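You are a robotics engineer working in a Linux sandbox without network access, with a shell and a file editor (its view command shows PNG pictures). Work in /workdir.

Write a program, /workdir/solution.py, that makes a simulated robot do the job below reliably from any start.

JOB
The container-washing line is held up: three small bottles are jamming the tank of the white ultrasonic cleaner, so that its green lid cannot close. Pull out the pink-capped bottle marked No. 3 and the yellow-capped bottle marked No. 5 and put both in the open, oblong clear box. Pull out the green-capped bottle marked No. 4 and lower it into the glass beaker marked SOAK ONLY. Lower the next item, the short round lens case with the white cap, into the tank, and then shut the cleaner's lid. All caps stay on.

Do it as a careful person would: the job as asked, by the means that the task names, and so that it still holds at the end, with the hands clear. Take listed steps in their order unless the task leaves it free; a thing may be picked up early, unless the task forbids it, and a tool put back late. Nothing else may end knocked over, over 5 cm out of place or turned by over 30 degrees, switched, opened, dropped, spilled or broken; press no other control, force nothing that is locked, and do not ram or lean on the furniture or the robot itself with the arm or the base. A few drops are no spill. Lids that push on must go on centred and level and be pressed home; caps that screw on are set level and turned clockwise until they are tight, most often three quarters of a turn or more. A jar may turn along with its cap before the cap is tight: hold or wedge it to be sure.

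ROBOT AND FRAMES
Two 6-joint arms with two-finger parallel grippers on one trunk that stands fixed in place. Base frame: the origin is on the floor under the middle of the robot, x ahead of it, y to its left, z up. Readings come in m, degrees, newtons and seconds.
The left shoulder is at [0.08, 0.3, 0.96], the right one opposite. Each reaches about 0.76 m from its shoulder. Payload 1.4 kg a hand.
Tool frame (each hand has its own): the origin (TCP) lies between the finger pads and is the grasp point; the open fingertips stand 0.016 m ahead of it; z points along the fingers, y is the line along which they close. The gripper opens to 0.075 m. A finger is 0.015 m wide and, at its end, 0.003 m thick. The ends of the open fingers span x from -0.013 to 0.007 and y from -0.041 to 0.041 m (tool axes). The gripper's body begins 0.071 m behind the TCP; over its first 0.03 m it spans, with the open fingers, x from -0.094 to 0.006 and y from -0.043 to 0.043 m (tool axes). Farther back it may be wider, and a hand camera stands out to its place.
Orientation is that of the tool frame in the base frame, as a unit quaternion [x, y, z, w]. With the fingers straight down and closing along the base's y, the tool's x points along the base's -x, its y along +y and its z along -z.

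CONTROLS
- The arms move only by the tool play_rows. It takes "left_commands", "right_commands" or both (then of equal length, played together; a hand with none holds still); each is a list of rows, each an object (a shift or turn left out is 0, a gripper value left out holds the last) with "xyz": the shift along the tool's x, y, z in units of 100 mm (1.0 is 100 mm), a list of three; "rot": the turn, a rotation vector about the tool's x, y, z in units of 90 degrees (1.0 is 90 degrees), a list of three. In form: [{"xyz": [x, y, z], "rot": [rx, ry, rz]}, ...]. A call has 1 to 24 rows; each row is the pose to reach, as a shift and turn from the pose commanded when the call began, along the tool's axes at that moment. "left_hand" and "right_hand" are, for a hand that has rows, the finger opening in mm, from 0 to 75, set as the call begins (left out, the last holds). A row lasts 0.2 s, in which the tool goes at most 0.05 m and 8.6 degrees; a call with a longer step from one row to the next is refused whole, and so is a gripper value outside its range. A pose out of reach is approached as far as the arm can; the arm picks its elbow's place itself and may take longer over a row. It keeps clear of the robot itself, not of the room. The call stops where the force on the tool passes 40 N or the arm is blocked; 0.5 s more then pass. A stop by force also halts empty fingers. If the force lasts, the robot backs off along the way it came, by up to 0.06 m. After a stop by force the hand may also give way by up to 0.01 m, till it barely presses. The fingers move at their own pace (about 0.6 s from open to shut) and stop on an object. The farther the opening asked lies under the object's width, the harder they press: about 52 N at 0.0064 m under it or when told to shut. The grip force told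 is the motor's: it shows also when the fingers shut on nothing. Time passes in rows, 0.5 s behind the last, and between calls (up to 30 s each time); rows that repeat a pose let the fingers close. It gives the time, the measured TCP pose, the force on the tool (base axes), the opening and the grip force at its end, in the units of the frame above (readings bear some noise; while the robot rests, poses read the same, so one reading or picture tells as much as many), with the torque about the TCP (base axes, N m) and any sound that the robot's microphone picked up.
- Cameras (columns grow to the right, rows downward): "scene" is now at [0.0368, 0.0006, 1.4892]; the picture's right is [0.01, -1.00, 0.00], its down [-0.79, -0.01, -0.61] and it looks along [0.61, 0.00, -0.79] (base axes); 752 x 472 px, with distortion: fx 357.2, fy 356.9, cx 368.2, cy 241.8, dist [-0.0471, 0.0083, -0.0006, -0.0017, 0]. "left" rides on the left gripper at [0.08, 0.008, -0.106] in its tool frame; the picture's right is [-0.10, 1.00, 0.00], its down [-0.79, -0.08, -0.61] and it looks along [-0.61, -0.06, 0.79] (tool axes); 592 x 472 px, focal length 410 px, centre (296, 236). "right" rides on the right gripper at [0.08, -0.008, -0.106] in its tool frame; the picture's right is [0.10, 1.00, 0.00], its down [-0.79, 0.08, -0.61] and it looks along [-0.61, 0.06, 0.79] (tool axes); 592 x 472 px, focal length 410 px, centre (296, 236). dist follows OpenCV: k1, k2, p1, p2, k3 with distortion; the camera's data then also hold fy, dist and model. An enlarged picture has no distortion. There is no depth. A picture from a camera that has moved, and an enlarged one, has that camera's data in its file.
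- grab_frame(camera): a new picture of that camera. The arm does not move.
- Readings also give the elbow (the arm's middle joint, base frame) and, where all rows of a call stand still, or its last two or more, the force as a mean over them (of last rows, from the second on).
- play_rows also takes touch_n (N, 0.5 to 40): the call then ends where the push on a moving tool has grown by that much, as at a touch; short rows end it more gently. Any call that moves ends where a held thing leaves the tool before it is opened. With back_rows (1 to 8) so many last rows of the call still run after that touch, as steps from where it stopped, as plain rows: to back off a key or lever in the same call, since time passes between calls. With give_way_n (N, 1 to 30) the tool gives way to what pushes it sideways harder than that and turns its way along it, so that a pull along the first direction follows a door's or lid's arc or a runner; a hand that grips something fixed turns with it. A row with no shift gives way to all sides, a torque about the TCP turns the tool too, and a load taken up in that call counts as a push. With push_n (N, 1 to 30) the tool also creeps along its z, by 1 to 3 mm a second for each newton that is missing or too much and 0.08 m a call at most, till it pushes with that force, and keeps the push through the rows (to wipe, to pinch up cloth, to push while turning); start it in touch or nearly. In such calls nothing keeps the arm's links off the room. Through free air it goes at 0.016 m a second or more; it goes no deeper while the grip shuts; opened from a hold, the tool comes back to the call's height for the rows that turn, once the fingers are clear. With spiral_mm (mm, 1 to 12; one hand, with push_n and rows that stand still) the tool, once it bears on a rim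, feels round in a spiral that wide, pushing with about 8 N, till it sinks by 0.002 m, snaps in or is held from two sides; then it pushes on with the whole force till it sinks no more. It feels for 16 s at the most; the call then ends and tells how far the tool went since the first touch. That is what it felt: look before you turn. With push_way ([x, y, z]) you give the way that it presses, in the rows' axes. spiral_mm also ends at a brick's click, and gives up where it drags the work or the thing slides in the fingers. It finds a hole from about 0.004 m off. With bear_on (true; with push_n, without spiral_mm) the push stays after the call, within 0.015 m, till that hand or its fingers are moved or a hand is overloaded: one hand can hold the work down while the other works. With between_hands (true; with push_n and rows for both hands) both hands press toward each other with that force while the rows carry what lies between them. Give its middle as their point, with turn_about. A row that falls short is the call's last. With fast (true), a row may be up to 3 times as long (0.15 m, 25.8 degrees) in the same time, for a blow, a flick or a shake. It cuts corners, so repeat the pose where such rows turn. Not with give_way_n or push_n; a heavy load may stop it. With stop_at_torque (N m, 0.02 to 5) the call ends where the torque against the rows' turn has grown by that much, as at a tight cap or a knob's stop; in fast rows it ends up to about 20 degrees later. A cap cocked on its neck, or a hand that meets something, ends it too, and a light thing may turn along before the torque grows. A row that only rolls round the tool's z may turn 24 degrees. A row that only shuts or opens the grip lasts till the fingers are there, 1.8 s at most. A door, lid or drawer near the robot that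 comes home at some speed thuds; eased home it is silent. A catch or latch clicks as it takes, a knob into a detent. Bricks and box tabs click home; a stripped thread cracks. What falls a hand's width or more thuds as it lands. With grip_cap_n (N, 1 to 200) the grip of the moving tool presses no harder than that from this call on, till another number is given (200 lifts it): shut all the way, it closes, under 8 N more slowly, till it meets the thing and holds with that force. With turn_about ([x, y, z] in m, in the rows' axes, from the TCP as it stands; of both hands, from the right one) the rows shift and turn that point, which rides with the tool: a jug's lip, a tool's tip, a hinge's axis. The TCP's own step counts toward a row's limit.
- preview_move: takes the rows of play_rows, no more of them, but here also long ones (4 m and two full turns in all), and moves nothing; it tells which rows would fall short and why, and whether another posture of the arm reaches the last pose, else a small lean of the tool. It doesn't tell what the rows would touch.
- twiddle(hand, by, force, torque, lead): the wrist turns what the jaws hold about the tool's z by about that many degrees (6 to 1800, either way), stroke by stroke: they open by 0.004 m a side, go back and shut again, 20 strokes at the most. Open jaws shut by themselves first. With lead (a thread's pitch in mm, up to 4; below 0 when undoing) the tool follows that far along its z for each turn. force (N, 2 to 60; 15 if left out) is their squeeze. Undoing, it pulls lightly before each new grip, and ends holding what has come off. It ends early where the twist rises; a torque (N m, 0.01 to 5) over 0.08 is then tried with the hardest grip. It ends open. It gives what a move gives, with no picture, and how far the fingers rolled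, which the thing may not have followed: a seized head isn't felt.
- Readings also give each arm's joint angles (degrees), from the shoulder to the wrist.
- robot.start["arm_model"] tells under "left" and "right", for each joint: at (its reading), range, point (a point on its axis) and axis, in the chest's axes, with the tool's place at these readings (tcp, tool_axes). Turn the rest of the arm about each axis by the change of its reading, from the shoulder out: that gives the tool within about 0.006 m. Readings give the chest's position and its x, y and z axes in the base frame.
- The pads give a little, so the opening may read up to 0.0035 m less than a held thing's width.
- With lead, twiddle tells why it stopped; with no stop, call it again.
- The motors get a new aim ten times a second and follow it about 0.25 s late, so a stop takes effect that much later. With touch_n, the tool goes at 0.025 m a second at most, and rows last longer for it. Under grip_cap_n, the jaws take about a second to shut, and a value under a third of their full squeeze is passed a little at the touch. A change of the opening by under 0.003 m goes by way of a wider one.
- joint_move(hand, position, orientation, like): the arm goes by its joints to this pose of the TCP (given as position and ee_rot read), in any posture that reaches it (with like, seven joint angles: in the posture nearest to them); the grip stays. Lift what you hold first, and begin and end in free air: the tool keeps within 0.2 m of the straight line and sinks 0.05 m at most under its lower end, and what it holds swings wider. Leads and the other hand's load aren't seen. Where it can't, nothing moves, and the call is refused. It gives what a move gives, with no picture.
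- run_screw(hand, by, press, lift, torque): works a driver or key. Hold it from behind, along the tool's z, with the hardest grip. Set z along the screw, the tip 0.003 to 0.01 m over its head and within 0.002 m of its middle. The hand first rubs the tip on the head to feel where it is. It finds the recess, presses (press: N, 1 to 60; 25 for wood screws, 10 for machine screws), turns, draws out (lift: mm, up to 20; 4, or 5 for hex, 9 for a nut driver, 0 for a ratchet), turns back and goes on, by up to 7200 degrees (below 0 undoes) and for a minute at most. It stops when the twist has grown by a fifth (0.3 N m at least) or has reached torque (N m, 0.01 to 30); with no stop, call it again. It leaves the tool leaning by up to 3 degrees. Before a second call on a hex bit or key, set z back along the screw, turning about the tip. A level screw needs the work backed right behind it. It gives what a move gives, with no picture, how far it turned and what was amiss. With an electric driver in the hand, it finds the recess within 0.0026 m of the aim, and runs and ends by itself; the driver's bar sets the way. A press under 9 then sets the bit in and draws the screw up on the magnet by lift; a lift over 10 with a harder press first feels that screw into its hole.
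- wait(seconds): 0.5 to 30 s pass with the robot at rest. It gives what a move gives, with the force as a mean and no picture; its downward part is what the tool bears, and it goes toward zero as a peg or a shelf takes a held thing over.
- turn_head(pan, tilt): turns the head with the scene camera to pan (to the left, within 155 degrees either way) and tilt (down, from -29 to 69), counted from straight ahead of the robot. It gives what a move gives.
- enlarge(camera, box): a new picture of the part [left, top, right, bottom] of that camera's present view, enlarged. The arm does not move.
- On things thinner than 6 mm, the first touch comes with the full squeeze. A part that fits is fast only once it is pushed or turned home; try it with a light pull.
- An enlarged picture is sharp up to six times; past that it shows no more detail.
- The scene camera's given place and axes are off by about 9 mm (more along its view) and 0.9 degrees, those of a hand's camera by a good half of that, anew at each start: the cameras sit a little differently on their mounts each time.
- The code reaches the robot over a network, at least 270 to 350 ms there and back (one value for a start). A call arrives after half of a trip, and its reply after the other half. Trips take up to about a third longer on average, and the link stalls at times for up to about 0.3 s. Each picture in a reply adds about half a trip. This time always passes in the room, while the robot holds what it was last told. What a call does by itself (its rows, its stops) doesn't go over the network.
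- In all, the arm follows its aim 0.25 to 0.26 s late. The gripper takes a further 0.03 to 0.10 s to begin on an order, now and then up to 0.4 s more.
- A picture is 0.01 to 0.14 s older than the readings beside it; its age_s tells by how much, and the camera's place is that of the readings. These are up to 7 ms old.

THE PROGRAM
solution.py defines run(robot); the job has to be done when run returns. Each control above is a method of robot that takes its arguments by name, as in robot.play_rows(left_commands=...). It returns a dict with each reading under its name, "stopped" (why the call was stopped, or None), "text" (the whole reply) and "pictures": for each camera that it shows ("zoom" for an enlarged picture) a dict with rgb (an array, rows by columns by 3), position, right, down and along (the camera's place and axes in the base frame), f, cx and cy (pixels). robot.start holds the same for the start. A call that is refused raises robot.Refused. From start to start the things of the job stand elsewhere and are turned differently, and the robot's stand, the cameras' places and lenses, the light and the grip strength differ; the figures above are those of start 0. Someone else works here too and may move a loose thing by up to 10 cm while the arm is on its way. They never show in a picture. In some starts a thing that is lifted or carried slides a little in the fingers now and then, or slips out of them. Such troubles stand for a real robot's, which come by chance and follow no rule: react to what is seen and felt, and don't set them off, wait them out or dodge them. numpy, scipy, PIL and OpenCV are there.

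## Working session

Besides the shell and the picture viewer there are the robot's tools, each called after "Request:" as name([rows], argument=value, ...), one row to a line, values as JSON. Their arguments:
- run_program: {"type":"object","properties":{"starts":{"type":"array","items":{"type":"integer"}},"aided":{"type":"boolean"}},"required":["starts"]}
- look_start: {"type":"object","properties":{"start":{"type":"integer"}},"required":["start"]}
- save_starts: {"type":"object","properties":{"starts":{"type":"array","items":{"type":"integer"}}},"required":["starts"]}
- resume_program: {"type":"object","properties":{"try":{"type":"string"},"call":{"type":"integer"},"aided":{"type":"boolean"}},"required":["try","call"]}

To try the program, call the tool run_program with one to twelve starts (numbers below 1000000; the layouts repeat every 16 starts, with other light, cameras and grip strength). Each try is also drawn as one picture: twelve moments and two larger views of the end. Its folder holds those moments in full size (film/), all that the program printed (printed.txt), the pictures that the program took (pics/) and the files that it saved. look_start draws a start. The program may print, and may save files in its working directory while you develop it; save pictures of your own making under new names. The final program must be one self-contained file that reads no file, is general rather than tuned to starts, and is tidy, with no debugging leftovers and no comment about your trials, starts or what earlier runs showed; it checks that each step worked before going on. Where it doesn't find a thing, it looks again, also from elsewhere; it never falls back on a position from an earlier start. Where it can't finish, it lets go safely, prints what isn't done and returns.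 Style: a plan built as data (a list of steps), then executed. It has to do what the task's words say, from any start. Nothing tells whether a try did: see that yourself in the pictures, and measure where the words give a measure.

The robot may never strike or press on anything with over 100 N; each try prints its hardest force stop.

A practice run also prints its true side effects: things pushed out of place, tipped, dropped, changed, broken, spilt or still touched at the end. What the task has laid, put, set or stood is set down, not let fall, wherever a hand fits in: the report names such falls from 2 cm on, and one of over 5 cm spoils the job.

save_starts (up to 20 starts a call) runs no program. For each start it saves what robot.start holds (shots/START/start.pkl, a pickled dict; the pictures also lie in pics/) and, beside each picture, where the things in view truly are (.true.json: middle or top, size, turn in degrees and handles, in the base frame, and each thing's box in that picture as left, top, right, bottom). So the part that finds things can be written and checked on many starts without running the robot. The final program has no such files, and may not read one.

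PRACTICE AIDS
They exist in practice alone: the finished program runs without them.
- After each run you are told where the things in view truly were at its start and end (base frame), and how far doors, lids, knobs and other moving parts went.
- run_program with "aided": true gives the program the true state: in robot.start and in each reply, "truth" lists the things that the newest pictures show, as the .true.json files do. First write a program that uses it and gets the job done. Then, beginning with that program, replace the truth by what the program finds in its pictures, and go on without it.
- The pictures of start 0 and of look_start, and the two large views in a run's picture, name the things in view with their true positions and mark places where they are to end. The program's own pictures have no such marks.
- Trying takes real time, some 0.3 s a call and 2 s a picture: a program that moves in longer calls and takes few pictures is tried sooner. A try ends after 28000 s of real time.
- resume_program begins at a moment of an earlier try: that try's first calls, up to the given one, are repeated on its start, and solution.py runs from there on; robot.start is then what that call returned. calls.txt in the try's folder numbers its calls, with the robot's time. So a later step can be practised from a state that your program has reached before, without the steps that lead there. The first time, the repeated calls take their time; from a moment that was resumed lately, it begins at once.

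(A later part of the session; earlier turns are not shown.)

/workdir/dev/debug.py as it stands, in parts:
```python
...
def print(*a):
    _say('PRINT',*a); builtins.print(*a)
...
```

Request:
run_program(starts=[4001,17218,52003,99124,250005,333334,481207,560008,640009,731210,845211,990012], aided=true)

```text
start 4001: the program ran to its end; ended at 340 s after 186 calls; force stops 0; side effects: none; picture: runs/013_start4001/film.png
truly, at the start (base frame, m): travel bottle middle [0.6, 0.088, 0.902], turned -90.0 degrees; travel box middle [0.536, 0.298, 0.83], turned -66.0 degrees; travel bottle middle [0.6, 0.04, 0.902], turned -90.0 degrees; travel bottle middle [0.6, -0.008, 0.902], turned -90.0 degrees; soaking beaker middle [0.564, -0.152, 0.847], turned 93.0 degrees; ultrasonic cleaner middle [0.602, 0.04, 0.859], turned -90.0 degrees; ultrasonic cleaner lid middle [0.667, 0.04, 0.99], turned to 88.0 degrees (shut 0.0, open 105.0); dial middle [0.47, -0.33, 0.848], turned to 0.0 degrees (shut 0.0, open 355.0); kitchen timer middle [0.47, -0.33, 0.817], turned -90.0 degrees; ultrasonic cleaner time key middle [0.532, 0.084, 0.853], slid to -0.0 (shut 0.0, open 0.002); sponge middle [0.47, 0.54, 0.816]; lens case cap middle [0.44, -0.04, 0.833], turned -90.0 degrees; travel bottle cap middle [0.6, 0.088, 0.935], turned -90.0 degrees; kitchen roll middle [0.7, -0.33, 0.915], turned -90.0 degrees; spray bottle trigger middle [0.663, 0.42, 1.025], turned to -0.0 degrees (shut 0.0, open 20.0); ultrasonic cleaner start key middle [0.532, -0.004, 0.853], slid to -0.0 (shut 0.0, open 0.002)
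truly, at the end (base frame, m): travel bottle middle [0.547, 0.268, 0.844], turned -25.0 degrees; travel box middle [0.536, 0.298, 0.83], turned -66.0 degrees; travel bottle middle [0.523, 0.318, 0.844], turned -12.0 degrees; soaking beaker middle [0.564, -0.152, 0.847], turned 93.0 degrees; ultrasonic cleaner middle [0.602, 0.04, 0.859], turned -90.0 degrees; ultrasonic cleaner lid middle [0.6, 0.04, 0.924], turned to -0.0 degrees (shut 0.0, open 105.0); dial middle [0.47, -0.33, 0.848], turned to 0.0 degrees (shut 0.0, open 355.0); kitchen timer middle [0.47, -0.33, 0.817], turned -90.0 degrees; sponge middle [0.47, 0.54, 0.816]; travel bottle cap middle [0.523, 0.318, 0.877], turned -12.0 degrees; travel bottle cap middle [0.547, 0.268, 0.877], turned -25.0 degrees; spray bottle trigger middle [0.663, 0.42, 1.025], turned to -0.0 degrees (shut 0.0, open 20.0); travel bottle cap middle [0.559, -0.15, 0.877], turned -116.0 degrees; kitchen scale tare button middle [0.329, 0.79, 0.769], slid to -0.0 (shut 0.0, open 0.002); spray bottle middle [0.7, 0.42, 0.935], turned 0.0 degrees
truly, parts that move: ultrasonic cleaner lid turns from 0 (shut) to 105 (open) degrees: 88 at the start, -0 to 88 on the way, -0 at the end; dial turns from 0 (shut) to 355 (open) degrees: 0 at the start, 0 to 0 on the way, 0 at the end; ultrasonic cleaner time key slides from 0 (shut) to 2 (open) mm: -0 at the start, -0 to -0 on the way, -0 at the end; spray bottle trigger turns from 0 (shut) to 20 (open) degrees: -0 at the start, -0 to -0 on the way, -0 at the end; ultrasonic cleaner start key slides from 0 (shut) to 2 (open) mm: -0 at the start, -0 to -0 on the way, -0 at the end; kitchen scale tare button slides from 0 (shut) to 2 (open) mm: -0 at the start, -0 to -0 on the way, -0 at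 the end; top sideboard drawer slides from 0 (shut) to 308 (open) mm: 0 at the start, 0 to 0 on the way, 0 at the end
The job is done.

start 17218: the program ran to its end; ended at 336 s after 196 calls; force stops 0; side effects: none; picture: runs/013_start17218/film.png
truly, at the start (base frame, m): travel bottle middle [0.65, -0.012, 0.902], turned -90.0 degrees; travel box middle [0.506, 0.2, 0.83], turned -109.0 degrees; travel bottle middle [0.65, -0.06, 0.902], turned -90.0 degrees; travel bottle middle [0.65, -0.108, 0.902], turned -90.0 degrees; soaking beaker middle [0.521, -0.248, 0.847], turned 44.0 degrees; lens case middle [0.49, -0.14, 0.818], turned -90.0 degrees; ultrasonic cleaner middle [0.652, -0.06, 0.859], turned -90.0 degrees; ultrasonic cleaner lid middle [0.717, -0.06, 0.99], turned to 88.0 degrees (shut 0.0, open 105.0); dial middle [0.52, -0.43, 0.848], turned to 0.0 degrees (shut 0.0, open 355.0); lens case cap middle [0.49, -0.14, 0.833], turned -90.0 degrees; kitchen timer middle [0.52, -0.43, 0.817], turned -90.0 degrees; sponge middle [0.52, 0.44, 0.816]; ultrasonic cleaner start key middle [0.582, -0.104, 0.853], slid to -0.0 (shut 0.0, open 0.002); travel bottle cap middle [0.65, -0.108, 0.935], turned -90.0 degrees; ultrasonic cleaner time key middle [0.582, -0.016, 0.853], slid to -0.0 (shut 0.0, open 0.002); spray bottle trigger middle [0.713, 0.32, 1.025], turned to -0.0 degrees (shut 0.0, open 20.0)
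truly, at the end (base frame, m): travel bottle middle [0.513, 0.232, 0.844], turned -28.0 degrees; travel box middle [0.506, 0.2, 0.83], turned -109.0 degrees; travel bottle middle [0.494, 0.172, 0.844], turned -43.0 degrees; travel bottle middle [0.522, -0.248, 0.844], turned -98.0 degrees; soaking beaker middle [0.521, -0.248, 0.847], turned 44.0 degrees; ultrasonic cleaner middle [0.652, -0.06, 0.859], turned -90.0 degrees; ultrasonic cleaner lid middle [0.65, -0.06, 0.924], turned to -0.0 degrees (shut 0.0, open 105.0); dial middle [0.52, -0.43, 0.848], turned to 0.0 degrees (shut 0.0, open 355.0); kitchen timer middle [0.52, -0.43, 0.817], turned -90.0 degrees; sponge middle [0.52, 0.44, 0.816]; travel bottle cap middle [0.522, -0.248, 0.877], turned -98.0 degrees; travel bottle cap middle [0.513, 0.232, 0.877], turned -28.0 degrees; travel bottle cap middle [0.494, 0.172, 0.877], turned -43.0 degrees; kitchen scale tare button middle [0.379, 0.69, 0.769], slid to -0.0 (shut 0.0, open 0.002); spray bottle trigger middle [0.713, 0.32, 1.025], turned to -0.0 degrees (shut 0.0, open 20.0); kitchen scale middle [0.465, 0.745, 0.759], turned -90.0 degrees
truly, parts that move: ultrasonic cleaner lid turns from 0 (shut) to 105 (open) degrees: 88 at the start, -0 to 88 on the way, -0 at the end; dial turns from 0 (shut) to 355 (open) degrees: 0 at the start, 0 to 0 on the way, 0 at the end; ultrasonic cleaner start key slides from 0 (shut) to 2 (open) mm: -0 at the start, -0 to -0 on the way, -0 at the end; ultrasonic cleaner time key slides from 0 (shut) to 2 (open) mm: -0 at the start, -0 to -0 on the way, -0 at the end; spray bottle trigger turns from 0 (shut) to 20 (open) degrees: -0 at the start, -0 to -0 on the way, -0 at the end; kitchen scale tare button slides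 from 0 (shut) to 2 (open) mm: -0 at the start, -0 to -0 on the way, -0 at the end; top sideboard drawer slides from 0 (shut) to 308 (open) mm: 0 at the start, 0 to 0 on the way, 0 at the end
The job is done.

start 52003: the program ran to its end; ended at 346 s after 197 calls; force stops 0; side effects: none; picture: runs/013_start52003/film.png
truly, at the start (base frame, m): travel bottle middle [0.65, 0.088, 0.902], turned -90.0 degrees; travel box middle [0.556, 0.274, 0.83], turned 14.0 degrees; travel bottle middle [0.65, 0.04, 0.902], turned -90.0 degrees; travel bottle middle [0.65, -0.008, 0.902], turned -90.0 degrees; soaking beaker middle [0.495, -0.147, 0.847], turned 76.0 degrees; ultrasonic cleaner middle [0.652, 0.04, 0.859], turned -90.0 degrees; ultrasonic cleaner lid middle [0.717, 0.04, 0.99], turned to 88.0 degrees (shut 0.0, open 105.0); dial middle [0.52, -0.33, 0.848], turned to 0.0 degrees (shut 0.0, open 355.0); kitchen timer middle [0.52, -0.33, 0.817], turned -90.0 degrees; sponge middle [0.52, 0.54, 0.816]; lens case cap middle [0.49, -0.04, 0.833], turned -90.0 degrees; ultrasonic cleaner time key middle [0.582, 0.084, 0.853], slid to -0.0 (shut 0.0, open 0.002); travel bottle cap middle [0.65, 0.088, 0.935], turned -90.0 degrees; ultrasonic cleaner start key middle [0.582, -0.004, 0.853], slid to -0.0 (shut 0.0, open 0.002); kitchen roll middle [0.75, -0.33, 0.915], turned -90.0 degrees; top sideboard drawer middle [0.561, 0.11, 0.631], slid to 0.0 (shut 0.0, open 0.308)
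truly, at the end (base frame, m): travel bottle middle [0.587, 0.277, 0.844], turned -37.0 degrees; travel box middle [0.556, 0.274, 0.83], turned 14.0 degrees; travel bottle middle [0.532, 0.262, 0.844], turned -43.0 degrees; travel bottle middle [0.509, -0.14, 0.844], turned -120.0 degrees; soaking beaker middle [0.503, -0.145, 0.847], turned 77.0 degrees; ultrasonic cleaner middle [0.651, 0.04, 0.859], turned -90.0 degrees; ultrasonic cleaner lid middle [0.649, 0.04, 0.924], turned to -0.0 degrees (shut 0.0, open 105.0); dial middle [0.52, -0.33, 0.848], turned to 0.0 degrees (shut 0.0, open 355.0); kitchen timer middle [0.52, -0.33, 0.817], turned -90.0 degrees; travel bottle cap middle [0.532, 0.262, 0.877], turned -43.0 degrees; sponge middle [0.52, 0.54, 0.816]; travel bottle cap middle [0.587, 0.277, 0.877], turned -37.0 degrees; travel bottle cap middle [0.509, -0.14, 0.877], turned -120.0 degrees; spray bottle trigger middle [0.713, 0.42, 1.025], turned to -0.0 degrees (shut 0.0, open 20.0)
truly, parts that move: ultrasonic cleaner lid turns from 0 (shut) to 105 (open) degrees: 88 at the start, -0 to 88 on the way, -0 at the end; dial turns from 0 (shut) to 355 (open) degrees: 0 at the start, 0 to 0 on the way, 0 at the end; ultrasonic cleaner time key slides from 0 (shut) to 2 (open) mm: -0 at the start, -0 to -0 on the way, -0 at the end; ultrasonic cleaner start key slides from 0 (shut) to 2 (open) mm: -0 at the start, -0 to -0 on the way, -0 at the end; top sideboard drawer slides from 0 (shut) to 308 (open) mm: 0 at the start, 0 to 0 on the way, 0 at the end; spray bottle trigger turns from 0 (shut) to 20 (open) degrees: -0 at the start, -0 to -0 on the way, -0 at the end
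The job is done.

start 99124: the program ran to its end; ended at 343 s after 192 calls; force stops 0; side effects: none; picture: runs/013_start99124/film.png
truly, at the start (base frame, m): travel bottle middle [0.6, 0.038, 0.902], turned -90.0 degrees; travel box middle [0.502, 0.19, 0.83], turned 160.0 degrees; travel bottle middle [0.6, -0.01, 0.902], turned -90.0 degrees; travel bottle middle [0.6, -0.058, 0.902], turned -90.0 degrees; soaking beaker middle [0.539, -0.266, 0.847], turned -150.0 degrees; ultrasonic cleaner middle [0.602, -0.01, 0.859], turned -90.0 degrees; ultrasonic cleaner lid middle [0.667, -0.01, 0.99], turned to 88.0 degrees (shut 0.0, open 105.0); dial middle [0.47, -0.38, 0.848], turned to 0.0 degrees (shut 0.0, open 355.0); kitchen timer middle [0.47, -0.38, 0.817], turned -90.0 degrees; sponge middle [0.47, 0.49, 0.816]; lens case cap middle [0.44, -0.09, 0.833], turned -90.0 degrees; ultrasonic cleaner start key middle [0.532, -0.054, 0.853], slid to -0.0 (shut 0.0, open 0.002); ultrasonic cleaner time key middle [0.532, 0.034, 0.853], slid to -0.0 (shut 0.0, open 0.002); spray bottle trigger middle [0.663, 0.37, 1.025], turned to -0.0 degrees (shut 0.0, open 20.0); kitchen roll middle [0.7, -0.38, 0.915], turned -90.0 degrees; spray bottle middle [0.7, 0.37, 0.935], turned 0.0 degrees
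truly, at the end (base frame, m): travel bottle middle [0.526, 0.177, 0.844], turned -33.0 degrees; travel box middle [0.502, 0.19, 0.83], turned 160.0 degrees; travel bottle middle [0.474, 0.194, 0.844], turned -27.0 degrees; soaking beaker middle [0.539, -0.266, 0.847], turned -150.0 degrees; ultrasonic cleaner middle [0.601, -0.01, 0.859], turned -89.0 degrees; ultrasonic cleaner lid middle [0.599, -0.01, 0.924], turned to -0.0 degrees (shut 0.0, open 105.0); dial middle [0.47, -0.38, 0.848], turned to 0.0 degrees (shut 0.0, open 355.0); sponge middle [0.47, 0.49, 0.816]; kitchen timer middle [0.47, -0.38, 0.817], turned -90.0 degrees; travel bottle cap middle [0.474, 0.194, 0.877], turned -27.0 degrees; travel bottle cap middle [0.535, -0.265, 0.877], turned -101.0 degrees; travel bottle cap middle [0.526, 0.177, 0.877], turned -33.0 degrees; spray bottle trigger middle [0.663, 0.37, 1.025], turned to -0.0 degrees (shut 0.0, open 20.0); large water bottle middle [0.7, 0.5, 0.956], turned -90.0 degrees; spray bottle middle [0.7, 0.37, 0.935], turned 0.0 degrees; lid middle [0.7, 0.5, 1.11], turned -90.0 degrees
truly, parts that move: ultrasonic cleaner lid turns from 0 (shut) to 105 (open) degrees: 88 at the start, -0 to 88 on the way, -0 at the end; dial turns from 0 (shut) to 355 (open) degrees: 0 at the start, 0 to 0 on the way, 0 at the end; ultrasonic cleaner start key slides from 0 (shut) to 2 (open) mm: -0 at the start, -0 to -0 on the way, -0 at the end; ultrasonic cleaner time key slides from 0 (shut) to 2 (open) mm: -0 at the start, -0 to -0 on the way, -0 at the end; spray bottle trigger turns from 0 (shut) to 20 (open) degrees: -0 at the start, -0 to -0 on the way, -0 at the end; top sideboard drawer slides from 0 (shut) to 308 (open) mm: 0 at the start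, 0 to 0 on the way, 0 at the end
The job is done.

start 250005: the program ran to its end; ended at 341 s after 193 calls; force stops 0; side effects: none; picture: runs/013_start250005/film.png
truly, at the start (base frame, m): travel bottle middle [0.65, -0.012, 0.902], turned -90.0 degrees; travel box middle [0.559, 0.214, 0.83], turned -16.0 degrees; travel bottle middle [0.65, -0.06, 0.902], turned -90.0 degrees; travel bottle middle [0.65, -0.108, 0.902], turned -90.0 degrees; soaking beaker middle [0.495, -0.259, 0.847], turned 80.0 degrees; lens case middle [0.49, -0.14, 0.818], turned -90.0 degrees; ultrasonic cleaner middle [0.652, -0.06, 0.859], turned -90.0 degrees; ultrasonic cleaner lid middle [0.717, -0.06, 0.99], turned to 88.0 degrees (shut 0.0, open 105.0); dial middle [0.52, -0.43, 0.848], turned to 0.0 degrees (shut 0.0, open 355.0); lens case cap middle [0.49, -0.14, 0.833], turned -90.0 degrees; kitchen timer middle [0.52, -0.43, 0.817], turned -90.0 degrees; sponge middle [0.52, 0.44, 0.816]; ultrasonic cleaner start key middle [0.582, -0.104, 0.853], slid to -0.0 (shut 0.0, open 0.002); travel bottle cap middle [0.65, -0.108, 0.935], turned -90.0 degrees; ultrasonic cleaner time key middle [0.582, -0.016, 0.853], slid to -0.0 (shut 0.0, open 0.002); spray bottle trigger middle [0.713, 0.32, 1.025], turned to -0.0 degrees (shut 0.0, open 20.0)
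truly, at the end (base frame, m): travel bottle middle [0.582, 0.205, 0.844], turned -33.0 degrees; travel box middle [0.559, 0.214, 0.83], turned -15.0 degrees; travel bottle middle [0.537, 0.214, 0.844], turned -41.0 degrees; travel bottle middle [0.494, -0.258, 0.844], turned -98.0 degrees; soaking beaker middle [0.495, -0.259, 0.847], turned 80.0 degrees; ultrasonic cleaner middle [0.652, -0.06, 0.859], turned -90.0 degrees; ultrasonic cleaner lid middle [0.65, -0.06, 0.924], turned to -0.0 degrees (shut 0.0, open 105.0); dial middle [0.52, -0.43, 0.848], turned to 0.0 degrees (shut 0.0, open 355.0); travel bottle cap middle [0.494, -0.258, 0.877], turned -98.0 degrees; sponge middle [0.52, 0.44, 0.816]; kitchen timer middle [0.52, -0.43, 0.817], turned -90.0 degrees; travel bottle cap middle [0.537, 0.214, 0.877], turned -41.0 degrees; travel bottle cap middle [0.582, 0.205, 0.877], turned -33.0 degrees; spray bottle trigger middle [0.713, 0.32, 1.025], turned to -0.0 degrees (shut 0.0, open 20.0); kitchen scale middle [0.465, 0.745, 0.759], turned -90.0 degrees
truly, parts that move: ultrasonic cleaner lid turns from 0 (shut) to 105 (open) degrees: 88 at the start, -0 to 88 on the way, -0 at the end; dial turns from 0 (shut) to 355 (open) degrees: 0 at the start, 0 to 0 on the way, 0 at the end; ultrasonic cleaner start key slides from 0 (shut) to 2 (open) mm: -0 at the start, -0 to -0 on the way, -0 at the end; ultrasonic cleaner time key slides from 0 (shut) to 2 (open) mm: -0 at the start, -0 to -0 on the way, -0 at the end; spray bottle trigger turns from 0 (shut) to 20 (open) degrees: -0 at the start, -0 to -0 on the way, -0 at the end; top sideboard drawer slides from 0 (shut) to 308 (open) mm: 0 at the start, 0 to 0 on the way, 0 at the end
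The job is done.

start 333334: the program ran to its end; ended at 347 s after 196 calls; force stops 0; side effects: none; picture: runs/013_start333334/film.png
truly, at the start (base frame, m): travel bottle middle [0.65, 0.038, 0.902], turned -90.0 degrees; travel box middle [0.578, 0.32, 0.83], turned 56.0 degrees; travel bottle middle [0.65, -0.01, 0.902], turned -90.0 degrees; travel bottle middle [0.65, -0.058, 0.902], turned -90.0 degrees; soaking beaker middle [0.57, -0.218, 0.847], turned -41.0 degrees; ultrasonic cleaner middle [0.652, -0.01, 0.859], turned -90.0 degrees; ultrasonic cleaner lid middle [0.717, -0.01, 0.99], turned to 88.0 degrees (shut 0.0, open 105.0); dial middle [0.52, -0.38, 0.848], turned to 0.0 degrees (shut 0.0, open 355.0); kitchen timer middle [0.52, -0.38, 0.817], turned -90.0 degrees; sponge middle [0.52, 0.49, 0.816]; lens case cap middle [0.49, -0.09, 0.833], turned -90.0 degrees; ultrasonic cleaner start key middle [0.582, -0.054, 0.853], slid to -0.0 (shut 0.0, open 0.002); ultrasonic cleaner time key middle [0.582, 0.034, 0.853], slid to -0.0 (shut 0.0, open 0.002); spray bottle trigger middle [0.713, 0.37, 1.025], turned to -0.0 degrees (shut 0.0, open 20.0); travel bottle cap middle [0.65, -0.058, 0.935], turned -90.0 degrees; spray bottle middle [0.75, 0.37, 0.935], turned 0.0 degrees
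truly, at the end (base frame, m): travel bottle middle [0.589, 0.342, 0.844], turned -18.0 degrees; travel box middle [0.578, 0.32, 0.83], turned 56.0 degrees; travel bottle middle [0.552, 0.287, 0.844], turned -26.0 degrees; travel bottle middle [0.59, -0.216, 0.844], turned -126.0 degrees; soaking beaker middle [0.578, -0.218, 0.847], turned -40.0 degrees; ultrasonic cleaner middle [0.652, -0.01, 0.859], turned -90.0 degrees; ultrasonic cleaner lid middle [0.65, -0.01, 0.924], turned to -0.0 degrees (shut 0.0, open 105.0); dial middle [0.52, -0.38, 0.848], turned to 0.0 degrees (shut 0.0, open 355.0); kitchen timer middle [0.52, -0.38, 0.817], turned -90.0 degrees; sponge middle [0.52, 0.49, 0.816]; travel bottle cap middle [0.552, 0.287, 0.877], turned -26.0 degrees; travel bottle cap middle [0.589, 0.342, 0.877], turned -18.0 degrees; travel bottle cap middle [0.59, -0.216, 0.877], turned -126.0 degrees
truly, parts that move: ultrasonic cleaner lid turns from 0 (shut) to 105 (open) degrees: 88 at the start, -0 to 88 on the way, -0 at the end; dial turns from 0 (shut) to 355 (open) degrees: 0 at the start, 0 to 0 on the way, 0 at the end; ultrasonic cleaner start key slides from 0 (shut) to 2 (open) mm: -0 at the start, -0 to -0 on the way, -0 at the end; ultrasonic cleaner time key slides from 0 (shut) to 2 (open) mm: -0 at the start, -0 to -0 on the way, -0 at the end; spray bottle trigger turns from 0 (shut) to 20 (open) degrees: -0 at the start, -0 to -0 on the way, -0 at the end; top sideboard drawer slides from 0 (shut) to 308 (open) mm: 0 at the start, 0 to 0 on the way, 0 at the end
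The job is done.

start 481207: the program ran to its end; ended at 340 s after 196 calls; force stops 0; side effects: none; picture: runs/013_start481207/film.png
truly, at the start (base frame, m): travel bottle middle [0.6, 0.038, 0.902], turned -90.0 degrees; travel box middle [0.573, 0.305, 0.83], turned -89.0 degrees; travel bottle middle [0.6, -0.01, 0.902], turned -90.0 degrees; travel bottle middle [0.6, -0.058, 0.902], turned -90.0 degrees; soaking beaker middle [0.419, -0.245, 0.847], turned -178.0 degrees; lens case middle [0.44, -0.09, 0.818], turned -90.0 degrees; ultrasonic cleaner middle [0.602, -0.01, 0.859], turned -90.0 degrees; ultrasonic cleaner lid middle [0.667, -0.01, 0.99], turned to 88.0 degrees (shut 0.0, open 105.0); dial middle [0.47, -0.38, 0.848], turned to 0.0 degrees (shut 0.0, open 355.0); kitchen timer middle [0.47, -0.38, 0.817], turned -90.0 degrees; sponge middle [0.47, 0.49, 0.816]; lens case cap middle [0.44, -0.09, 0.833], turned -90.0 degrees; ultrasonic cleaner time key middle [0.532, 0.034, 0.853], slid to -0.0 (shut 0.0, open 0.002); spray bottle trigger middle [0.663, 0.37, 1.025], turned to -0.0 degrees (shut 0.0, open 20.0); spray bottle middle [0.7, 0.37, 0.935], turned 0.0 degrees; ultrasonic cleaner start key middle [0.532, -0.054, 0.853], slid to -0.0 (shut 0.0, open 0.002)
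truly, at the end (base frame, m): travel bottle middle [0.572, 0.337, 0.844], turned -18.0 degrees; travel box middle [0.573, 0.305, 0.83], turned -89.0 degrees; travel bottle middle [0.574, 0.273, 0.844], turned -20.0 degrees; travel bottle middle [0.421, -0.246, 0.844], turned -92.0 degrees; soaking beaker middle [0.418, -0.247, 0.847], turned -179.0 degrees; ultrasonic cleaner middle [0.602, -0.01, 0.859], turned -90.0 degrees; ultrasonic cleaner lid middle [0.6, -0.01, 0.924], turned to -0.0 degrees (shut 0.0, open 105.0); dial middle [0.47, -0.38, 0.848], turned to 0.0 degrees (shut 0.0, open 355.0); travel bottle cap middle [0.421, -0.246, 0.877], turned -92.0 degrees; kitchen timer middle [0.47, -0.38, 0.817], turned -90.0 degrees; sponge middle [0.47, 0.49, 0.816]; travel bottle cap middle [0.572, 0.337, 0.877], turned -18.0 degrees; travel bottle cap middle [0.574, 0.273, 0.877], turned -20.0 degrees; spray bottle trigger middle [0.663, 0.37, 1.025], turned to -0.0 degrees (shut 0.0, open 20.0); kitchen scale tare button middle [0.329, 0.74, 0.769], slid to -0.0 (shut 0.0, open 0.002); large water bottle middle [0.7, 0.5, 0.956], turned -90.0 degrees
truly, parts that move: ultrasonic cleaner lid turns from 0 (shut) to 105 (open) degrees: 88 at the start, -0 to 88 on the way, -0 at the end; dial turns from 0 (shut) to 355 (open) degrees: 0 at the start, 0 to 0 on the way, 0 at the end; ultrasonic cleaner time key slides from 0 (shut) to 2 (open) mm: -0 at the start, -0 to -0 on the way, -0 at the end; spray bottle trigger turns from 0 (shut) to 20 (open) degrees: -0 at the start, -0 to -0 on the way, -0 at the end; ultrasonic cleaner start key slides from 0 (shut) to 2 (open) mm: -0 at the start, -0 to -0 on the way, -0 at the end; kitchen scale tare button slides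 from 0 (shut) to 2 (open) mm: -0 at the start, -0 to -0 on the way, -0 at the end; top sideboard drawer slides from 0 (shut) to 308 (open) mm: 0 at the start, 0 to 0 on the way, 0 at the end
The job is done.

start 560008: the program ran to its end; ended at 347 s after 190 calls; force stops 0; side effects: none; picture: runs/013_start560008/film.png
truly, at the start (base frame, m): travel bottle middle [0.65, -0.012, 0.902], turned -90.0 degrees; travel box middle [0.548, 0.231, 0.83], turned -94.0 degrees; travel bottle middle [0.65, -0.06, 0.902], turned -90.0 degrees; travel bottle middle [0.65, -0.108, 0.902], turned -90.0 degrees; soaking beaker middle [0.629, -0.258, 0.847], turned 101.0 degrees; lens case middle [0.49, -0.14, 0.818], turned -90.0 degrees; ultrasonic cleaner middle [0.652, -0.06, 0.859], turned -90.0 degrees; ultrasonic cleaner lid middle [0.717, -0.06, 0.99], turned to 88.0 degrees (shut 0.0, open 105.0); dial middle [0.52, -0.43, 0.848], turned to 0.0 degrees (shut 0.0, open 355.0); kitchen timer middle [0.52, -0.43, 0.817], turned -90.0 degrees; lens case cap middle [0.49, -0.14, 0.833], turned -90.0 degrees; sponge middle [0.52, 0.44, 0.816]; ultrasonic cleaner start key middle [0.582, -0.104, 0.853], slid to -0.0 (shut 0.0, open 0.002); travel bottle cap middle [0.65, -0.108, 0.935], turned -90.0 degrees; ultrasonic cleaner time key middle [0.582, -0.016, 0.853], slid to -0.0 (shut 0.0, open 0.002); spray bottle trigger middle [0.713, 0.32, 1.025], turned to -0.0 degrees (shut 0.0, open 20.0)
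truly, at the end (base frame, m): travel bottle middle [0.537, 0.256, 0.844], turned -10.0 degrees; travel box middle [0.548, 0.231, 0.83], turned -94.0 degrees; travel bottle middle [0.533, 0.192, 0.844], turned -35.0 degrees; soaking beaker middle [0.629, -0.258, 0.847], turned 101.0 degrees; ultrasonic cleaner middle [0.651, -0.059, 0.859], turned -89.0 degrees; ultrasonic cleaner lid middle [0.649, -0.059, 0.924], turned to -0.0 degrees (shut 0.0, open 105.0); dial middle [0.52, -0.43, 0.848], turned to 0.0 degrees (shut 0.0, open 355.0); sponge middle [0.52, 0.44, 0.816]; kitchen timer middle [0.52, -0.43, 0.817], turned -90.0 degrees; travel bottle cap middle [0.537, 0.256, 0.877], turned -10.0 degrees; travel bottle cap middle [0.533, 0.192, 0.877], turned -35.0 degrees; travel bottle cap middle [0.632, -0.255, 0.877], turned -99.0 degrees; kitchen scale middle [0.465, 0.745, 0.759], turned -90.0 degrees; spray bottle trigger middle [0.713, 0.32, 1.025], turned to -0.0 degrees (shut 0.0, open 20.0)
truly, parts that move: ultrasonic cleaner lid turns from 0 (shut) to 105 (open) degrees: 88 at the start, -0 to 88 on the way, -0 at the end; dial turns from 0 (shut) to 355 (open) degrees: 0 at the start, 0 to 0 on the way, 0 at the end; ultrasonic cleaner start key slides from 0 (shut) to 2 (open) mm: -0 at the start, -0 to -0 on the way, -0 at the end; ultrasonic cleaner time key slides from 0 (shut) to 2 (open) mm: -0 at the start, -0 to -0 on the way, -0 at the end; spray bottle trigger turns from 0 (shut) to 20 (open) degrees: -0 at the start, -0 to -0 on the way, -0 at the end; top sideboard drawer slides from 0 (shut) to 308 (open) mm: 0 at the start, 0 to 0 on the way, 0 at the end
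The job is done.

start 640009: the program ran to its end; ended at 350 s after 192 calls; force stops 0; side effects: none; picture: runs/013_start640009/film.png
truly, at the start (base frame, m): travel bottle middle [0.65, 0.038, 0.902], turned -90.0 degrees; travel box middle [0.573, 0.221, 0.83], turned 134.0 degrees; travel bottle middle [0.65, -0.01, 0.902], turned -90.0 degrees; travel bottle middle [0.65, -0.058, 0.902], turned -90.0 degrees; soaking beaker middle [0.597, -0.255, 0.847], turned -172.0 degrees; lens case middle [0.49, -0.09, 0.818], turned -90.0 degrees; ultrasonic cleaner middle [0.652, -0.01, 0.859], turned -90.0 degrees; ultrasonic cleaner lid middle [0.717, -0.01, 0.99], turned to 88.0 degrees (shut 0.0, open 105.0); dial middle [0.52, -0.38, 0.848], turned to 0.0 degrees (shut 0.0, open 355.0); kitchen timer middle [0.52, -0.38, 0.817], turned -90.0 degrees; lens case cap middle [0.49, -0.09, 0.833], turned -90.0 degrees; sponge middle [0.52, 0.49, 0.816]; ultrasonic cleaner start key middle [0.582, -0.054, 0.853], slid to -0.0 (shut 0.0, open 0.002); ultrasonic cleaner time key middle [0.582, 0.034, 0.853], slid to -0.0 (shut 0.0, open 0.002); travel bottle cap middle [0.65, -0.058, 0.935], turned -90.0 degrees; spray bottle trigger middle [0.713, 0.37, 1.025], turned to -0.0 degrees (shut 0.0, open 20.0)
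truly, at the end (base frame, m): travel bottle middle [0.592, 0.192, 0.844], turned -37.0 degrees; travel box middle [0.573, 0.221, 0.83], turned 134.0 degrees; travel bottle middle [0.558, 0.229, 0.844], turned -34.0 degrees; travel bottle middle [0.618, -0.257, 0.844], turned -130.0 degrees; soaking beaker middle [0.611, -0.253, 0.847], turned -175.0 degrees; ultrasonic cleaner middle [0.651, -0.01, 0.859], turned -90.0 degrees; ultrasonic cleaner lid middle [0.649, -0.01, 0.924], turned to -0.0 degrees (shut 0.0, open 105.0); dial middle [0.52, -0.38, 0.848], turned to 0.0 degrees (shut 0.0, open 355.0); kitchen timer middle [0.52, -0.38, 0.817], turned -90.0 degrees; sponge middle [0.52, 0.49, 0.816]; travel bottle cap middle [0.557, 0.229, 0.877], turned -34.0 degrees; travel bottle cap middle [0.618, -0.257, 0.877], turned -130.0 degrees; travel bottle cap middle [0.592, 0.192, 0.877], turned -37.0 degrees; spray bottle trigger middle [0.713, 0.37, 1.025], turned to -0.0 degrees (shut 0.0, open 20.0)
truly, parts that move: ultrasonic cleaner lid turns from 0 (shut) to 105 (open) degrees: 88 at the start, -0 to 88 on the way, -0 at the end; dial turns from 0 (shut) to 355 (open) degrees: 0 at the start, 0 to 0 on the way, 0 at the end; ultrasonic cleaner start key slides from 0 (shut) to 2 (open) mm: -0 at the start, -0 to -0 on the way, -0 at the end; ultrasonic cleaner time key slides from 0 (shut) to 2 (open) mm: -0 at the start, -0 to -0 on the way, -0 at the end; spray bottle trigger turns from 0 (shut) to 20 (open) degrees: -0 at the start, -0 to -0 on the way, -0 at the end; top sideboard drawer slides from 0 (shut) to 308 (open) mm: 0 at the start, 0 to 0 on the way, 0 at the end
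The job is done.

start 731210: the program ran to its end; ended at 349 s after 187 calls; force stops 0; side effects: none; picture: runs/013_start731210/film.png
truly, at the start (base frame, m): travel bottle middle [0.65, 0.038, 0.902], turned -90.0 degrees; travel box middle [0.646, 0.198, 0.83], turned 4.0 degrees; travel bottle middle [0.65, -0.01, 0.902], turned -90.0 degrees; travel bottle middle [0.65, -0.058, 0.902], turned -90.0 degrees; soaking beaker middle [0.474, -0.256, 0.847], turned 56.0 degrees; lens case middle [0.49, -0.09, 0.818], turned -90.0 degrees; ultrasonic cleaner middle [0.652, -0.01, 0.859], turned -90.0 degrees; ultrasonic cleaner lid middle [0.717, -0.01, 0.99], turned to 88.0 degrees (shut 0.0, open 105.0); dial middle [0.52, -0.38, 0.848], turned to 0.0 degrees (shut 0.0, open 355.0); kitchen timer middle [0.52, -0.38, 0.817], turned -90.0 degrees; lens case cap middle [0.49, -0.09, 0.833], turned -90.0 degrees; sponge middle [0.52, 0.49, 0.816]; ultrasonic cleaner start key middle [0.582, -0.054, 0.853], slid to -0.0 (shut 0.0, open 0.002); ultrasonic cleaner time key middle [0.582, 0.034, 0.853], slid to -0.0 (shut 0.0, open 0.002); travel bottle cap middle [0.65, -0.058, 0.935], turned -90.0 degrees; spray bottle trigger middle [0.713, 0.37, 1.025], turned to -0.0 degrees (shut 0.0, open 20.0)
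truly, at the end (base frame, m): travel bottle middle [0.675, 0.198, 0.844], turned -49.0 degrees; travel box middle [0.646, 0.198, 0.83], turned 4.0 degrees; travel bottle middle [0.62, 0.193, 0.844], turned -50.0 degrees; travel bottle middle [0.483, -0.255, 0.844], turned -133.0 degrees; soaking beaker middle [0.477, -0.257, 0.847], turned 57.0 degrees; ultrasonic cleaner middle [0.652, -0.01, 0.859], turned -90.0 degrees; ultrasonic cleaner lid middle [0.65, -0.01, 0.924], turned to -0.0 degrees (shut 0.0, open 105.0); travel bottle cap middle [0.483, -0.255, 0.877], turned -133.0 degrees; dial middle [0.52, -0.38, 0.848], turned to 0.0 degrees (shut 0.0, open 355.0); kitchen timer middle [0.52, -0.38, 0.817], turned -90.0 degrees; sponge middle [0.52, 0.49, 0.816]; travel bottle cap middle [0.62, 0.193, 0.877], turned -50.0 degrees
truly, parts that move: ultrasonic cleaner lid turns from 0 (shut) to 105 (open) degrees: 88 at the start, -0 to 88 on the way, -0 at the end; dial turns from 0 (shut) to 355 (open) degrees: 0 at the start, 0 to 0 on the way, 0 at the end; ultrasonic cleaner start key slides from 0 (shut) to 2 (open) mm: -0 at the start, -0 to -0 on the way, -0 at the end; ultrasonic cleaner time key slides from 0 (shut) to 2 (open) mm: -0 at the start, -0 to -0 on the way, -0 at the end; spray bottle trigger turns from 0 (shut) to 20 (open) degrees: -0 at the start, -0 to -0 on the way, -0 at the end; top sideboard drawer slides from 0 (shut) to 308 (open) mm: 0 at the start, 0 to 0 on the way, 0 at the end
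The job is done.

start 845211: the program ran to its end; ended at 320 s after 182 calls; force stops 0; side effects: none; picture: runs/013_start845211/film.png
truly, at the start (base frame, m): travel bottle middle [0.65, 0.038, 0.902], turned -90.0 degrees; travel box middle [0.689, 0.256, 0.83], turned 169.0 degrees; travel bottle middle [0.65, -0.01, 0.902], turned -90.0 degrees; travel bottle middle [0.65, -0.058, 0.902], turned -90.0 degrees; soaking beaker middle [0.482, -0.194, 0.847], turned -145.0 degrees; ultrasonic cleaner middle [0.652, -0.01, 0.859], turned -90.0 degrees; ultrasonic cleaner lid middle [0.717, -0.01, 0.99], turned to 88.0 degrees (shut 0.0, open 105.0); dial middle [0.52, -0.38, 0.848], turned to 0.0 degrees (shut 0.0, open 355.0); kitchen timer middle [0.52, -0.38, 0.817], turned -90.0 degrees; lens case cap middle [0.49, -0.09, 0.833], turned -90.0 degrees; sponge middle [0.52, 0.49, 0.816]; ultrasonic cleaner start key middle [0.582, -0.054, 0.853], slid to -0.0 (shut 0.0, open 0.002); ultrasonic cleaner time key middle [0.582, 0.034, 0.853], slid to -0.0 (shut 0.0, open 0.002); travel bottle cap middle [0.65, -0.058, 0.935], turned -90.0 degrees; spray bottle trigger middle [0.713, 0.37, 1.025], turned to -0.0 degrees (shut 0.0, open 20.0); kitchen roll middle [0.75, -0.38, 0.915], turned -90.0 degrees
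truly, at the end (base frame, m): travel bottle middle [0.709, 0.25, 0.844], turned -26.0 degrees; travel box middle [0.689, 0.256, 0.83], turned 169.0 degrees; travel bottle middle [0.652, 0.258, 0.844], turned -42.0 degrees; travel bottle middle [0.493, -0.193, 0.844], turned -119.0 degrees; soaking beaker middle [0.491, -0.193, 0.847], turned -149.0 degrees; ultrasonic cleaner middle [0.651, -0.01, 0.859], turned -90.0 degrees; ultrasonic cleaner lid middle [0.65, -0.01, 0.924], turned to -0.0 degrees (shut 0.0, open 105.0); dial middle [0.52, -0.38, 0.848], turned to 0.0 degrees (shut 0.0, open 355.0); kitchen timer middle [0.52, -0.38, 0.817], turned -90.0 degrees; sponge middle [0.52, 0.49, 0.816]; travel bottle cap middle [0.493, -0.193, 0.877], turned -119.0 degrees; travel bottle cap middle [0.652, 0.258, 0.877], turned -42.0 degrees
truly, parts that move: ultrasonic cleaner lid turns from 0 (shut) to 105 (open) degrees: 88 at the start, -0 to 88 on the way, -0 at the end; dial turns from 0 (shut) to 355 (open) degrees: 0 at the start, 0 to 0 on the way, 0 at the end; ultrasonic cleaner start key slides from 0 (shut) to 2 (open) mm: -0 at the start, -0 to -0 on the way, -0 at the end; ultrasonic cleaner time key slides from 0 (shut) to 2 (open) mm: -0 at the start, -0 to -0 on the way, -0 at the end; spray bottle trigger turns from 0 (shut) to 20 (open) degrees: -0 at the start, -0 to -0 on the way, -0 at the end; top sideboard drawer slides from 0 (shut) to 308 (open) mm: 0 at the start, 0 to 0 on the way, 0 at the end
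The job is done.

start 990012: the program ran to its end; ended at 340 s after 190 calls; force stops 0; side effects: none; picture: runs/013_start990012/film.png
truly, at the start (base frame, m): travel bottle middle [0.65, 0.038, 0.902], turned -90.0 degrees; travel box middle [0.604, 0.274, 0.83], turned 73.0 degrees; travel bottle middle [0.65, -0.01, 0.902], turned -90.0 degrees; travel bottle middle [0.65, -0.058, 0.902], turned -90.0 degrees; soaking beaker middle [0.516, -0.265, 0.847], turned -61.0 degrees; lens case middle [0.49, -0.09, 0.818], turned -90.0 degrees; ultrasonic cleaner middle [0.652, -0.01, 0.859], turned -90.0 degrees; ultrasonic cleaner lid middle [0.717, -0.01, 0.99], turned to 88.0 degrees (shut 0.0, open 105.0); dial middle [0.52, -0.38, 0.848], turned to 0.0 degrees (shut 0.0, open 355.0); kitchen timer middle [0.52, -0.38, 0.817], turned -90.0 degrees; lens case cap middle [0.49, -0.09, 0.833], turned -90.0 degrees; sponge middle [0.52, 0.49, 0.816]; ultrasonic cleaner start key middle [0.582, -0.054, 0.853], slid to -0.0 (shut 0.0, open 0.002); ultrasonic cleaner time key middle [0.582, 0.034, 0.853], slid to -0.0 (shut 0.0, open 0.002); spray bottle trigger middle [0.713, 0.37, 1.025], turned to -0.0 degrees (shut 0.0, open 20.0); travel bottle cap middle [0.65, -0.058, 0.935], turned -90.0 degrees
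truly, at the end (base frame, m): travel bottle middle [0.613, 0.295, 0.844], turned -20.0 degrees; travel box middle [0.604, 0.274, 0.83], turned 73.0 degrees; travel bottle middle [0.595, 0.236, 0.844], turned -34.0 degrees; travel bottle middle [0.528, -0.266, 0.844], turned -130.0 degrees; soaking beaker middle [0.519, -0.266, 0.847], turned -63.0 degrees; ultrasonic cleaner middle [0.652, -0.01, 0.859], turned -90.0 degrees; ultrasonic cleaner lid middle [0.65, -0.01, 0.924], turned to -0.0 degrees (shut 0.0, open 105.0); dial middle [0.52, -0.38, 0.848], turned to 0.0 degrees (shut 0.0, open 355.0); kitchen timer middle [0.52, -0.38, 0.817], turned -90.0 degrees; travel bottle cap middle [0.528, -0.266, 0.877], turned -130.0 degrees; sponge middle [0.52, 0.49, 0.816]; travel bottle cap middle [0.613, 0.295, 0.877], turned -20.0 degrees; travel bottle cap middle [0.595, 0.236, 0.877], turned -34.0 degrees; spray bottle trigger middle [0.713, 0.37, 1.025], turned to -0.0 degrees (shut 0.0, open 20.0)
truly, parts that move: ultrasonic cleaner lid turns from 0 (shut) to 105 (open) degrees: 88 at the start, -0 to 88 on the way, -0 at the end; dial turns from 0 (shut) to 355 (open) degrees: 0 at the start, 0 to 0 on the way, 0 at the end; ultrasonic cleaner start key slides from 0 (shut) to 2 (open) mm: -0 at the start, -0 to -0 on the way, -0 at the end; ultrasonic cleaner time key slides from 0 (shut) to 2 (open) mm: -0 at the start, -0 to -0 on the way, -0 at the end; spray bottle trigger turns from 0 (shut) to 20 (open) degrees: -0 at the start, -0 to -0 on the way, -0 at the end; top sideboard drawer slides from 0 (shut) to 308 (open) mm: 0 at the start, 0 to 0 on the way, 0 at the end
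The job is done.
```

```bash
cd /workdir; python3 dev/summ.py '013*'; grep -h "TRUE MOVE" runs/013*/trace.txt | cut -c1-150; grep -A22 "grasp green" runs/013_start640009/trace.txt | cut -c1-160; ls runs/013_start640009 runs/013_start640009/film
```

```text
013_start17218 321.3 PRINT lid before release [1.6] v 94 force [0.1, -0.1, 1.9]; 324.9 thud
013_start250005 326.3 PRINT lid before release [1.4] v 94 force [-4.2, -2.1, 0.7]; 330.0 thud
013_start333334 332.0 thud; 332.0 PRINT lid before release [-0.0] v 97 force [-5.5, -3.0, 2.4]
013_start4001 324.4 PRINT lid before release [-0.0] v 94 force [-6.5, 4.3, 0.1]
013_start481207 325.5 PRINT lid before release [2.1] v 96 force [5.5, 5.5, -0.2]; 328.8 thud
013_start52003 331.6 PRINT lid before release [1.9] v 95 force [0.6, 1.1, 1.3]; 334.9 thud
013_start560008 332.6 PRINT lid before release [3.7] v 94 force [-3.4, -0.5, -0.8]; 335.9 thud
013_start640009 221.6 MOVED beaker [14.  2.]; 335.5 PRINT lid before release [2.4] v 97 force [-2.8, -3.6, -0.4]; 338.7 thud
013_start731210 333.6 PRINT lid before release [0.7] v 96 force [-5.6, -4.0, -0.3]
013_start845211 304.7 PRINT lid before release [0.7] v 95 force [0.0, 0.9, 1.9]
013_start990012 324.5 PRINT lid before release [-0.0] v 96 force [-7.9, -4.7, -0.4]
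013_start99124 328.3 PRINT lid before release [3.3] v 95 force [5.9, 6.7, -1.2]; 331.6 thud
find clear box 156 med 0.82 [(0.58, '207', '25'), (0.62, '207', '42'), (0.62, '334', '42'), (0.63, '001', '40')]
find beaker 108 med 0.70 [(0.53, '012', '59'), (0.56, '218', '57'), (0.58, '334', '59'), (0.59, '001', '57')]
find capped bottle 288 med 0.92 [(0.76, '124', '63'), (0.76, '124', '87'), (0.77, '008', '62'), (0.77, '124', '71')]
find lens case 96 med 0.72 [(0.65, '211', '73'), (0.66, '211', '15'), (0.66, '211', '32'), (0.66, '211', '49')]
find cleaner 120 med 0.83 [(0.7, '124', '96'), (0.72, '207', '97'), (0.74, '008', '95'), (0.75, '001', '95')]
correct 156 med 0.77 [(0.29, '003', '59'), (0.29, '334', '61'), (0.3, '210', '61'), (0.33, '009', '61')]
 221.9 TRUE MOVE soaking beaker [0.57, -0.218, 0.848] -> [0.578, -0.218, 0.847] -41.0 -40.0 0
 221.6 TRUE MOVE soaking beaker [0.495, -0.147, 0.848] -> [0.503, -0.145, 0.847] 76.0 77.0 0
 221.6 TRUE MOVE soaking beaker [0.597, -0.255, 0.847] -> [0.611, -0.253, 0.847] -172.0 -175.0 0
 224.0 TRUE MOVE soaking beaker [0.474, -0.256, 0.848] -> [0.477, -0.257, 0.847] 56.0 57.0 0
 200.4 TRUE MOVE soaking beaker [0.482, -0.194, 0.847] -> [0.491, -0.193, 0.847] -145.0 -149.0 0
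 216.4 TRUE MOVE soaking beaker [0.516, -0.265, 0.847] -> [0.519, -0.266, 0.847] -61.0 -63.0 0
 160.2   grasp green-capped bottle ('right', 1.17, 0.076, 0.0) table None 0.3s
 176.8   go right [ 0.6   -0.12   0.997] yaw 48 pitch 54 err [ 0.7 -0.3 -0.7] w 0.0749 call 98
 176.8   correct right v57 q0.75 [ 4.  -6.7 -7.9] [-0.1  2.7 -0.6] off [ 4. -7. -8.] [-0.7  2.   1.9]
 181.9   go right [ 0.633 -0.084  0.962] yaw 48 pitch 54 err [0.7 0.9 1.7] w 0.0451 call 101
 181.9   correct right v58 q0.92 [ 0.9 -0.6 -1.3] [-0.  0.  0.] off [ 5. -7. -9.] [-0.7  2.   1.9]
 185.2   go right [ 0.655 -0.06   0.938] yaw 48 pitch 54 err [ 0.  -0.1 -0.1] w 0.0451 call 103
 190.5   go right [ 0.655 -0.059  1.014] yaw 48 pitch 54 err [ -0.2  -0.1 -10.9] w 0.0252 call 105
 190.5   setting ('beaker', 1.04, array([ 0.601, -0.256,  0.88 ])) 0.1s
 195.7   go right [ 0.601 -0.256  0.991] yaw 8 pitch 54 err [ 0.4  0.1 -4.1] w 0.0252 call 106
 195.7 find beaker True v59 q0.59 [ 0.5995 -0.2569  0.8   ] err [3.0, -2.0, 1.0] tilt 0/0  0.1s
 195.7   hold v60 q0.83 grip [ 0.4 -0.1 -1. ] axis [54.2 -0.4] err [5.0, -7.0, -0.0] tilt 1/0
 195.7   setting ('beaker', 1.07, array([ 0.601, -0.257,  0.88 ])) 0.1s
 198.1   go right [ 0.601 -0.257  0.983] yaw 9 pitch 54 err [ 0.3 -0.   0.7] w 0.0252 call 109
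 203.7   go right [ 0.601 -0.257  0.939] yaw 9 pitch 54 err [-0.7 -0.1 -0.7] w 0.0252 call 112
 203.7   correct right v61 q0.33 [-2.6  4.2  1.3] [ 0. -0.  0.] off [ 2. -3. -8.] [-0.7  2.   1.9]
 207.5   go right [ 0.601 -0.257  0.892] yaw 9 pitch 54 err [-0.5 -0.8 -1.1] w 0.0252 call 114
 209.5   go right [ 0.601 -0.257  0.879] yaw 9 pitch 54 err [4.  1.7 7.3] w 0.0252 call 115
 209.5   release err [1.0, -1.0, 0.0] tilt 2/1 [('travel bottle', [0.809, 0.89])]
 214.5   go right [ 0.61  -0.253  0.932] yaw 9 pitch 57 err [ 1.2 -0.1  0.6] w 0.0312 call 118
 221.6   go right [ 0.27 -0.42  1.  ] yaw -25 pitch 25 err [-1.6  0.4  0.8] w 0.0312 call 120
 221.6 TRUE MOVE soaking beaker [0.597, -0.255, 0.847] -> [0.611, -0.253, 0.847] -172.0 -175.0 0
 221.6 find beaker True v64 q0.68 [ 0.6132 -0.2547  0.8   ] err [2.0, -2.0, 1.0] tilt 0/0  0.1s
 221.6 find green-capped bottle True v65 q0.89 [ 0.626  -0.2607  0.804 ] err [8.0, -4.0, 0.0] tilt 0/0  0.1s
runs/013_start640009:
calls.txt
film
film.png
ov
pics
printed.txt
solution.py
trace.txt
views.pkl

runs/013_start640009/film:
00_0s.png
01_21s.png
02_35s.png
03_59s.png
04_85s.png
05_99s.png
06_130s.png
07_161s.png
08_196s.png
09_238s.png
10_280s.png
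11_350s.png
```

```bash
cd /workdir; python3 - <<'E'
import re,glob,numpy as np
for d in sorted(glob.glob('runs/01[13]*')):
    out=[]
    for l in open(d+'/trace.txt'):
        m=re.search(r"grasp (\S+).*\('(\w+)', ([\d.]+), ([\d.]+), ([\d.]+)\)",l)
        if m: a=float(m.group(5))*1000; nm=m.group(1)[:1]+m.group(2)[0]+'%.0f/%.1f'%(float(m.group(4))*1000,float(m.group(3)))
        m=re.search(r'hold v\d+ q([\d.]*) grip \[(.*?)\] axis \[(.*?)\]',l)
        if m:
            g=np.array(m.group(2).split(),float)-[0,0,a]; th=np.radians(float(m.group(3).split()[0]))
            out.append('%s p%.0f slide %+.1f'%(nm,np.degrees(th),g[0]*np.sin(th)+g[2]*np.cos(th)))
        m=re.search(r'release err .*tilt (\d+)/(\d+) .*\[(0\.\d+), ',l)
        if m: out[-1]+=' f%s'%m.group(3)[2:]
    print(d[14:].ljust(7),' | '.join(out))
E
```

```text
128     pl78/0.2 p58 slide -1.3 f804 | yl78/0.3 p58 slide -0.7 f804 | gr82/1.0 p42 slide -1.0 f804 | ll34/0.4 p42 slide +0.5 f862
141     pl78/0.3 p62 slide +0.2 f803 | yl78/0.3 p70 slide +1.7 f804 | gr82/1.1 p47 slide +0.9 f804 | lr34/0.6 p46 slide -3.2 f862
17218   pl78/0.3 p68 slide -2.4 f804 | yl78/0.3 p70 slide +8.8 f804 | gr82/1.0 p42 slide +0.1 f804 | lr34/0.5 p46 slide -0.4 f863
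250005  pl78/0.3 p70 slide -1.5 f804 | yl78/0.4 p70 slide -3.2 f804 | gr82/1.0 p43 slide -2.3 f803 | lr34/0.7 p46 slide -0.1 f863
333334  pl78/0.3 p62 slide +1.9 f804 | yl78/0.3 p66 slide +1.4 f804 | gr76/1.2 p54 slide -1.7 f812 | lr34/0.8 p50 slide -1.4 f864
4001    pl78/0.2 p58 slide -3.3 f804 | yl78/0.3 p58 slide +0.3 f804 | gr82/1.1 p46 slide -0.6 f803 | ll34/0.3 p39 slide +0.3 f862
481207  pl78/0.2 p58 slide -1.9 f803 | yl78/0.2 p58 slide -0.8 f804 | gr82/1.0 p38 slide -1.8 f804 | lr34/0.4 p42 slide -0.2 f863
52003   pl78/0.3 p63 slide -2.3 f804 | yl78/0.3 p62 slide -0.3 f804 | gr76/1.2 p54 slide -1.4 f811 | ll34/0.8 p50 slide +2.2 f861
560008  pl78/0.3 p72 slide -4.4 f81 | yl78/0.4 p70 slide -0.2 f807 | gr82/1.0 p42 slide -1.0 f804 | lr34/0.5 p46 slide +0.5 f862
640009  pl78/0.3 p63 slide +3.9 f804 | yl78/0.4 p70 slide +4.6 f811 | gr76/1.2 p54 slide -0.3 f809 | lr34/0.8 p50 slide -0.3 f862
731210  pl78/0.3 p62 slide +1.0 f804 | yl78/0.4 p66 slide +1.4 f804 | gr76/1.2 p54 slide +1.3 f809 | ll34/1.0 p54 slide +0.4 f862
845211  pl78/0.3 p66 slide +3.1 f808 | yl78/0.4 p70 slide +1.5 f806 | gr76/1.2 p54 slide +1.0 f808 | lr34/0.8 p50 slide -2.5 f862
990012  pl78/0.3 p67 slide -1.4 f804 | yl78/0.3 p66 slide -0.1 f804 | gr82/1.1 p48 slide -1.8 f804 | lr34/0.8 p51 slide +0.8 f862
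99124   pl78/0.2 p58 slide -0.8 f804 | yl78/0.3 p59 slide -0.4 f804 | gr82/1.0 p39 slide +10.7 f811 | lr34/0.3 p38 slide +1.5 f862
```

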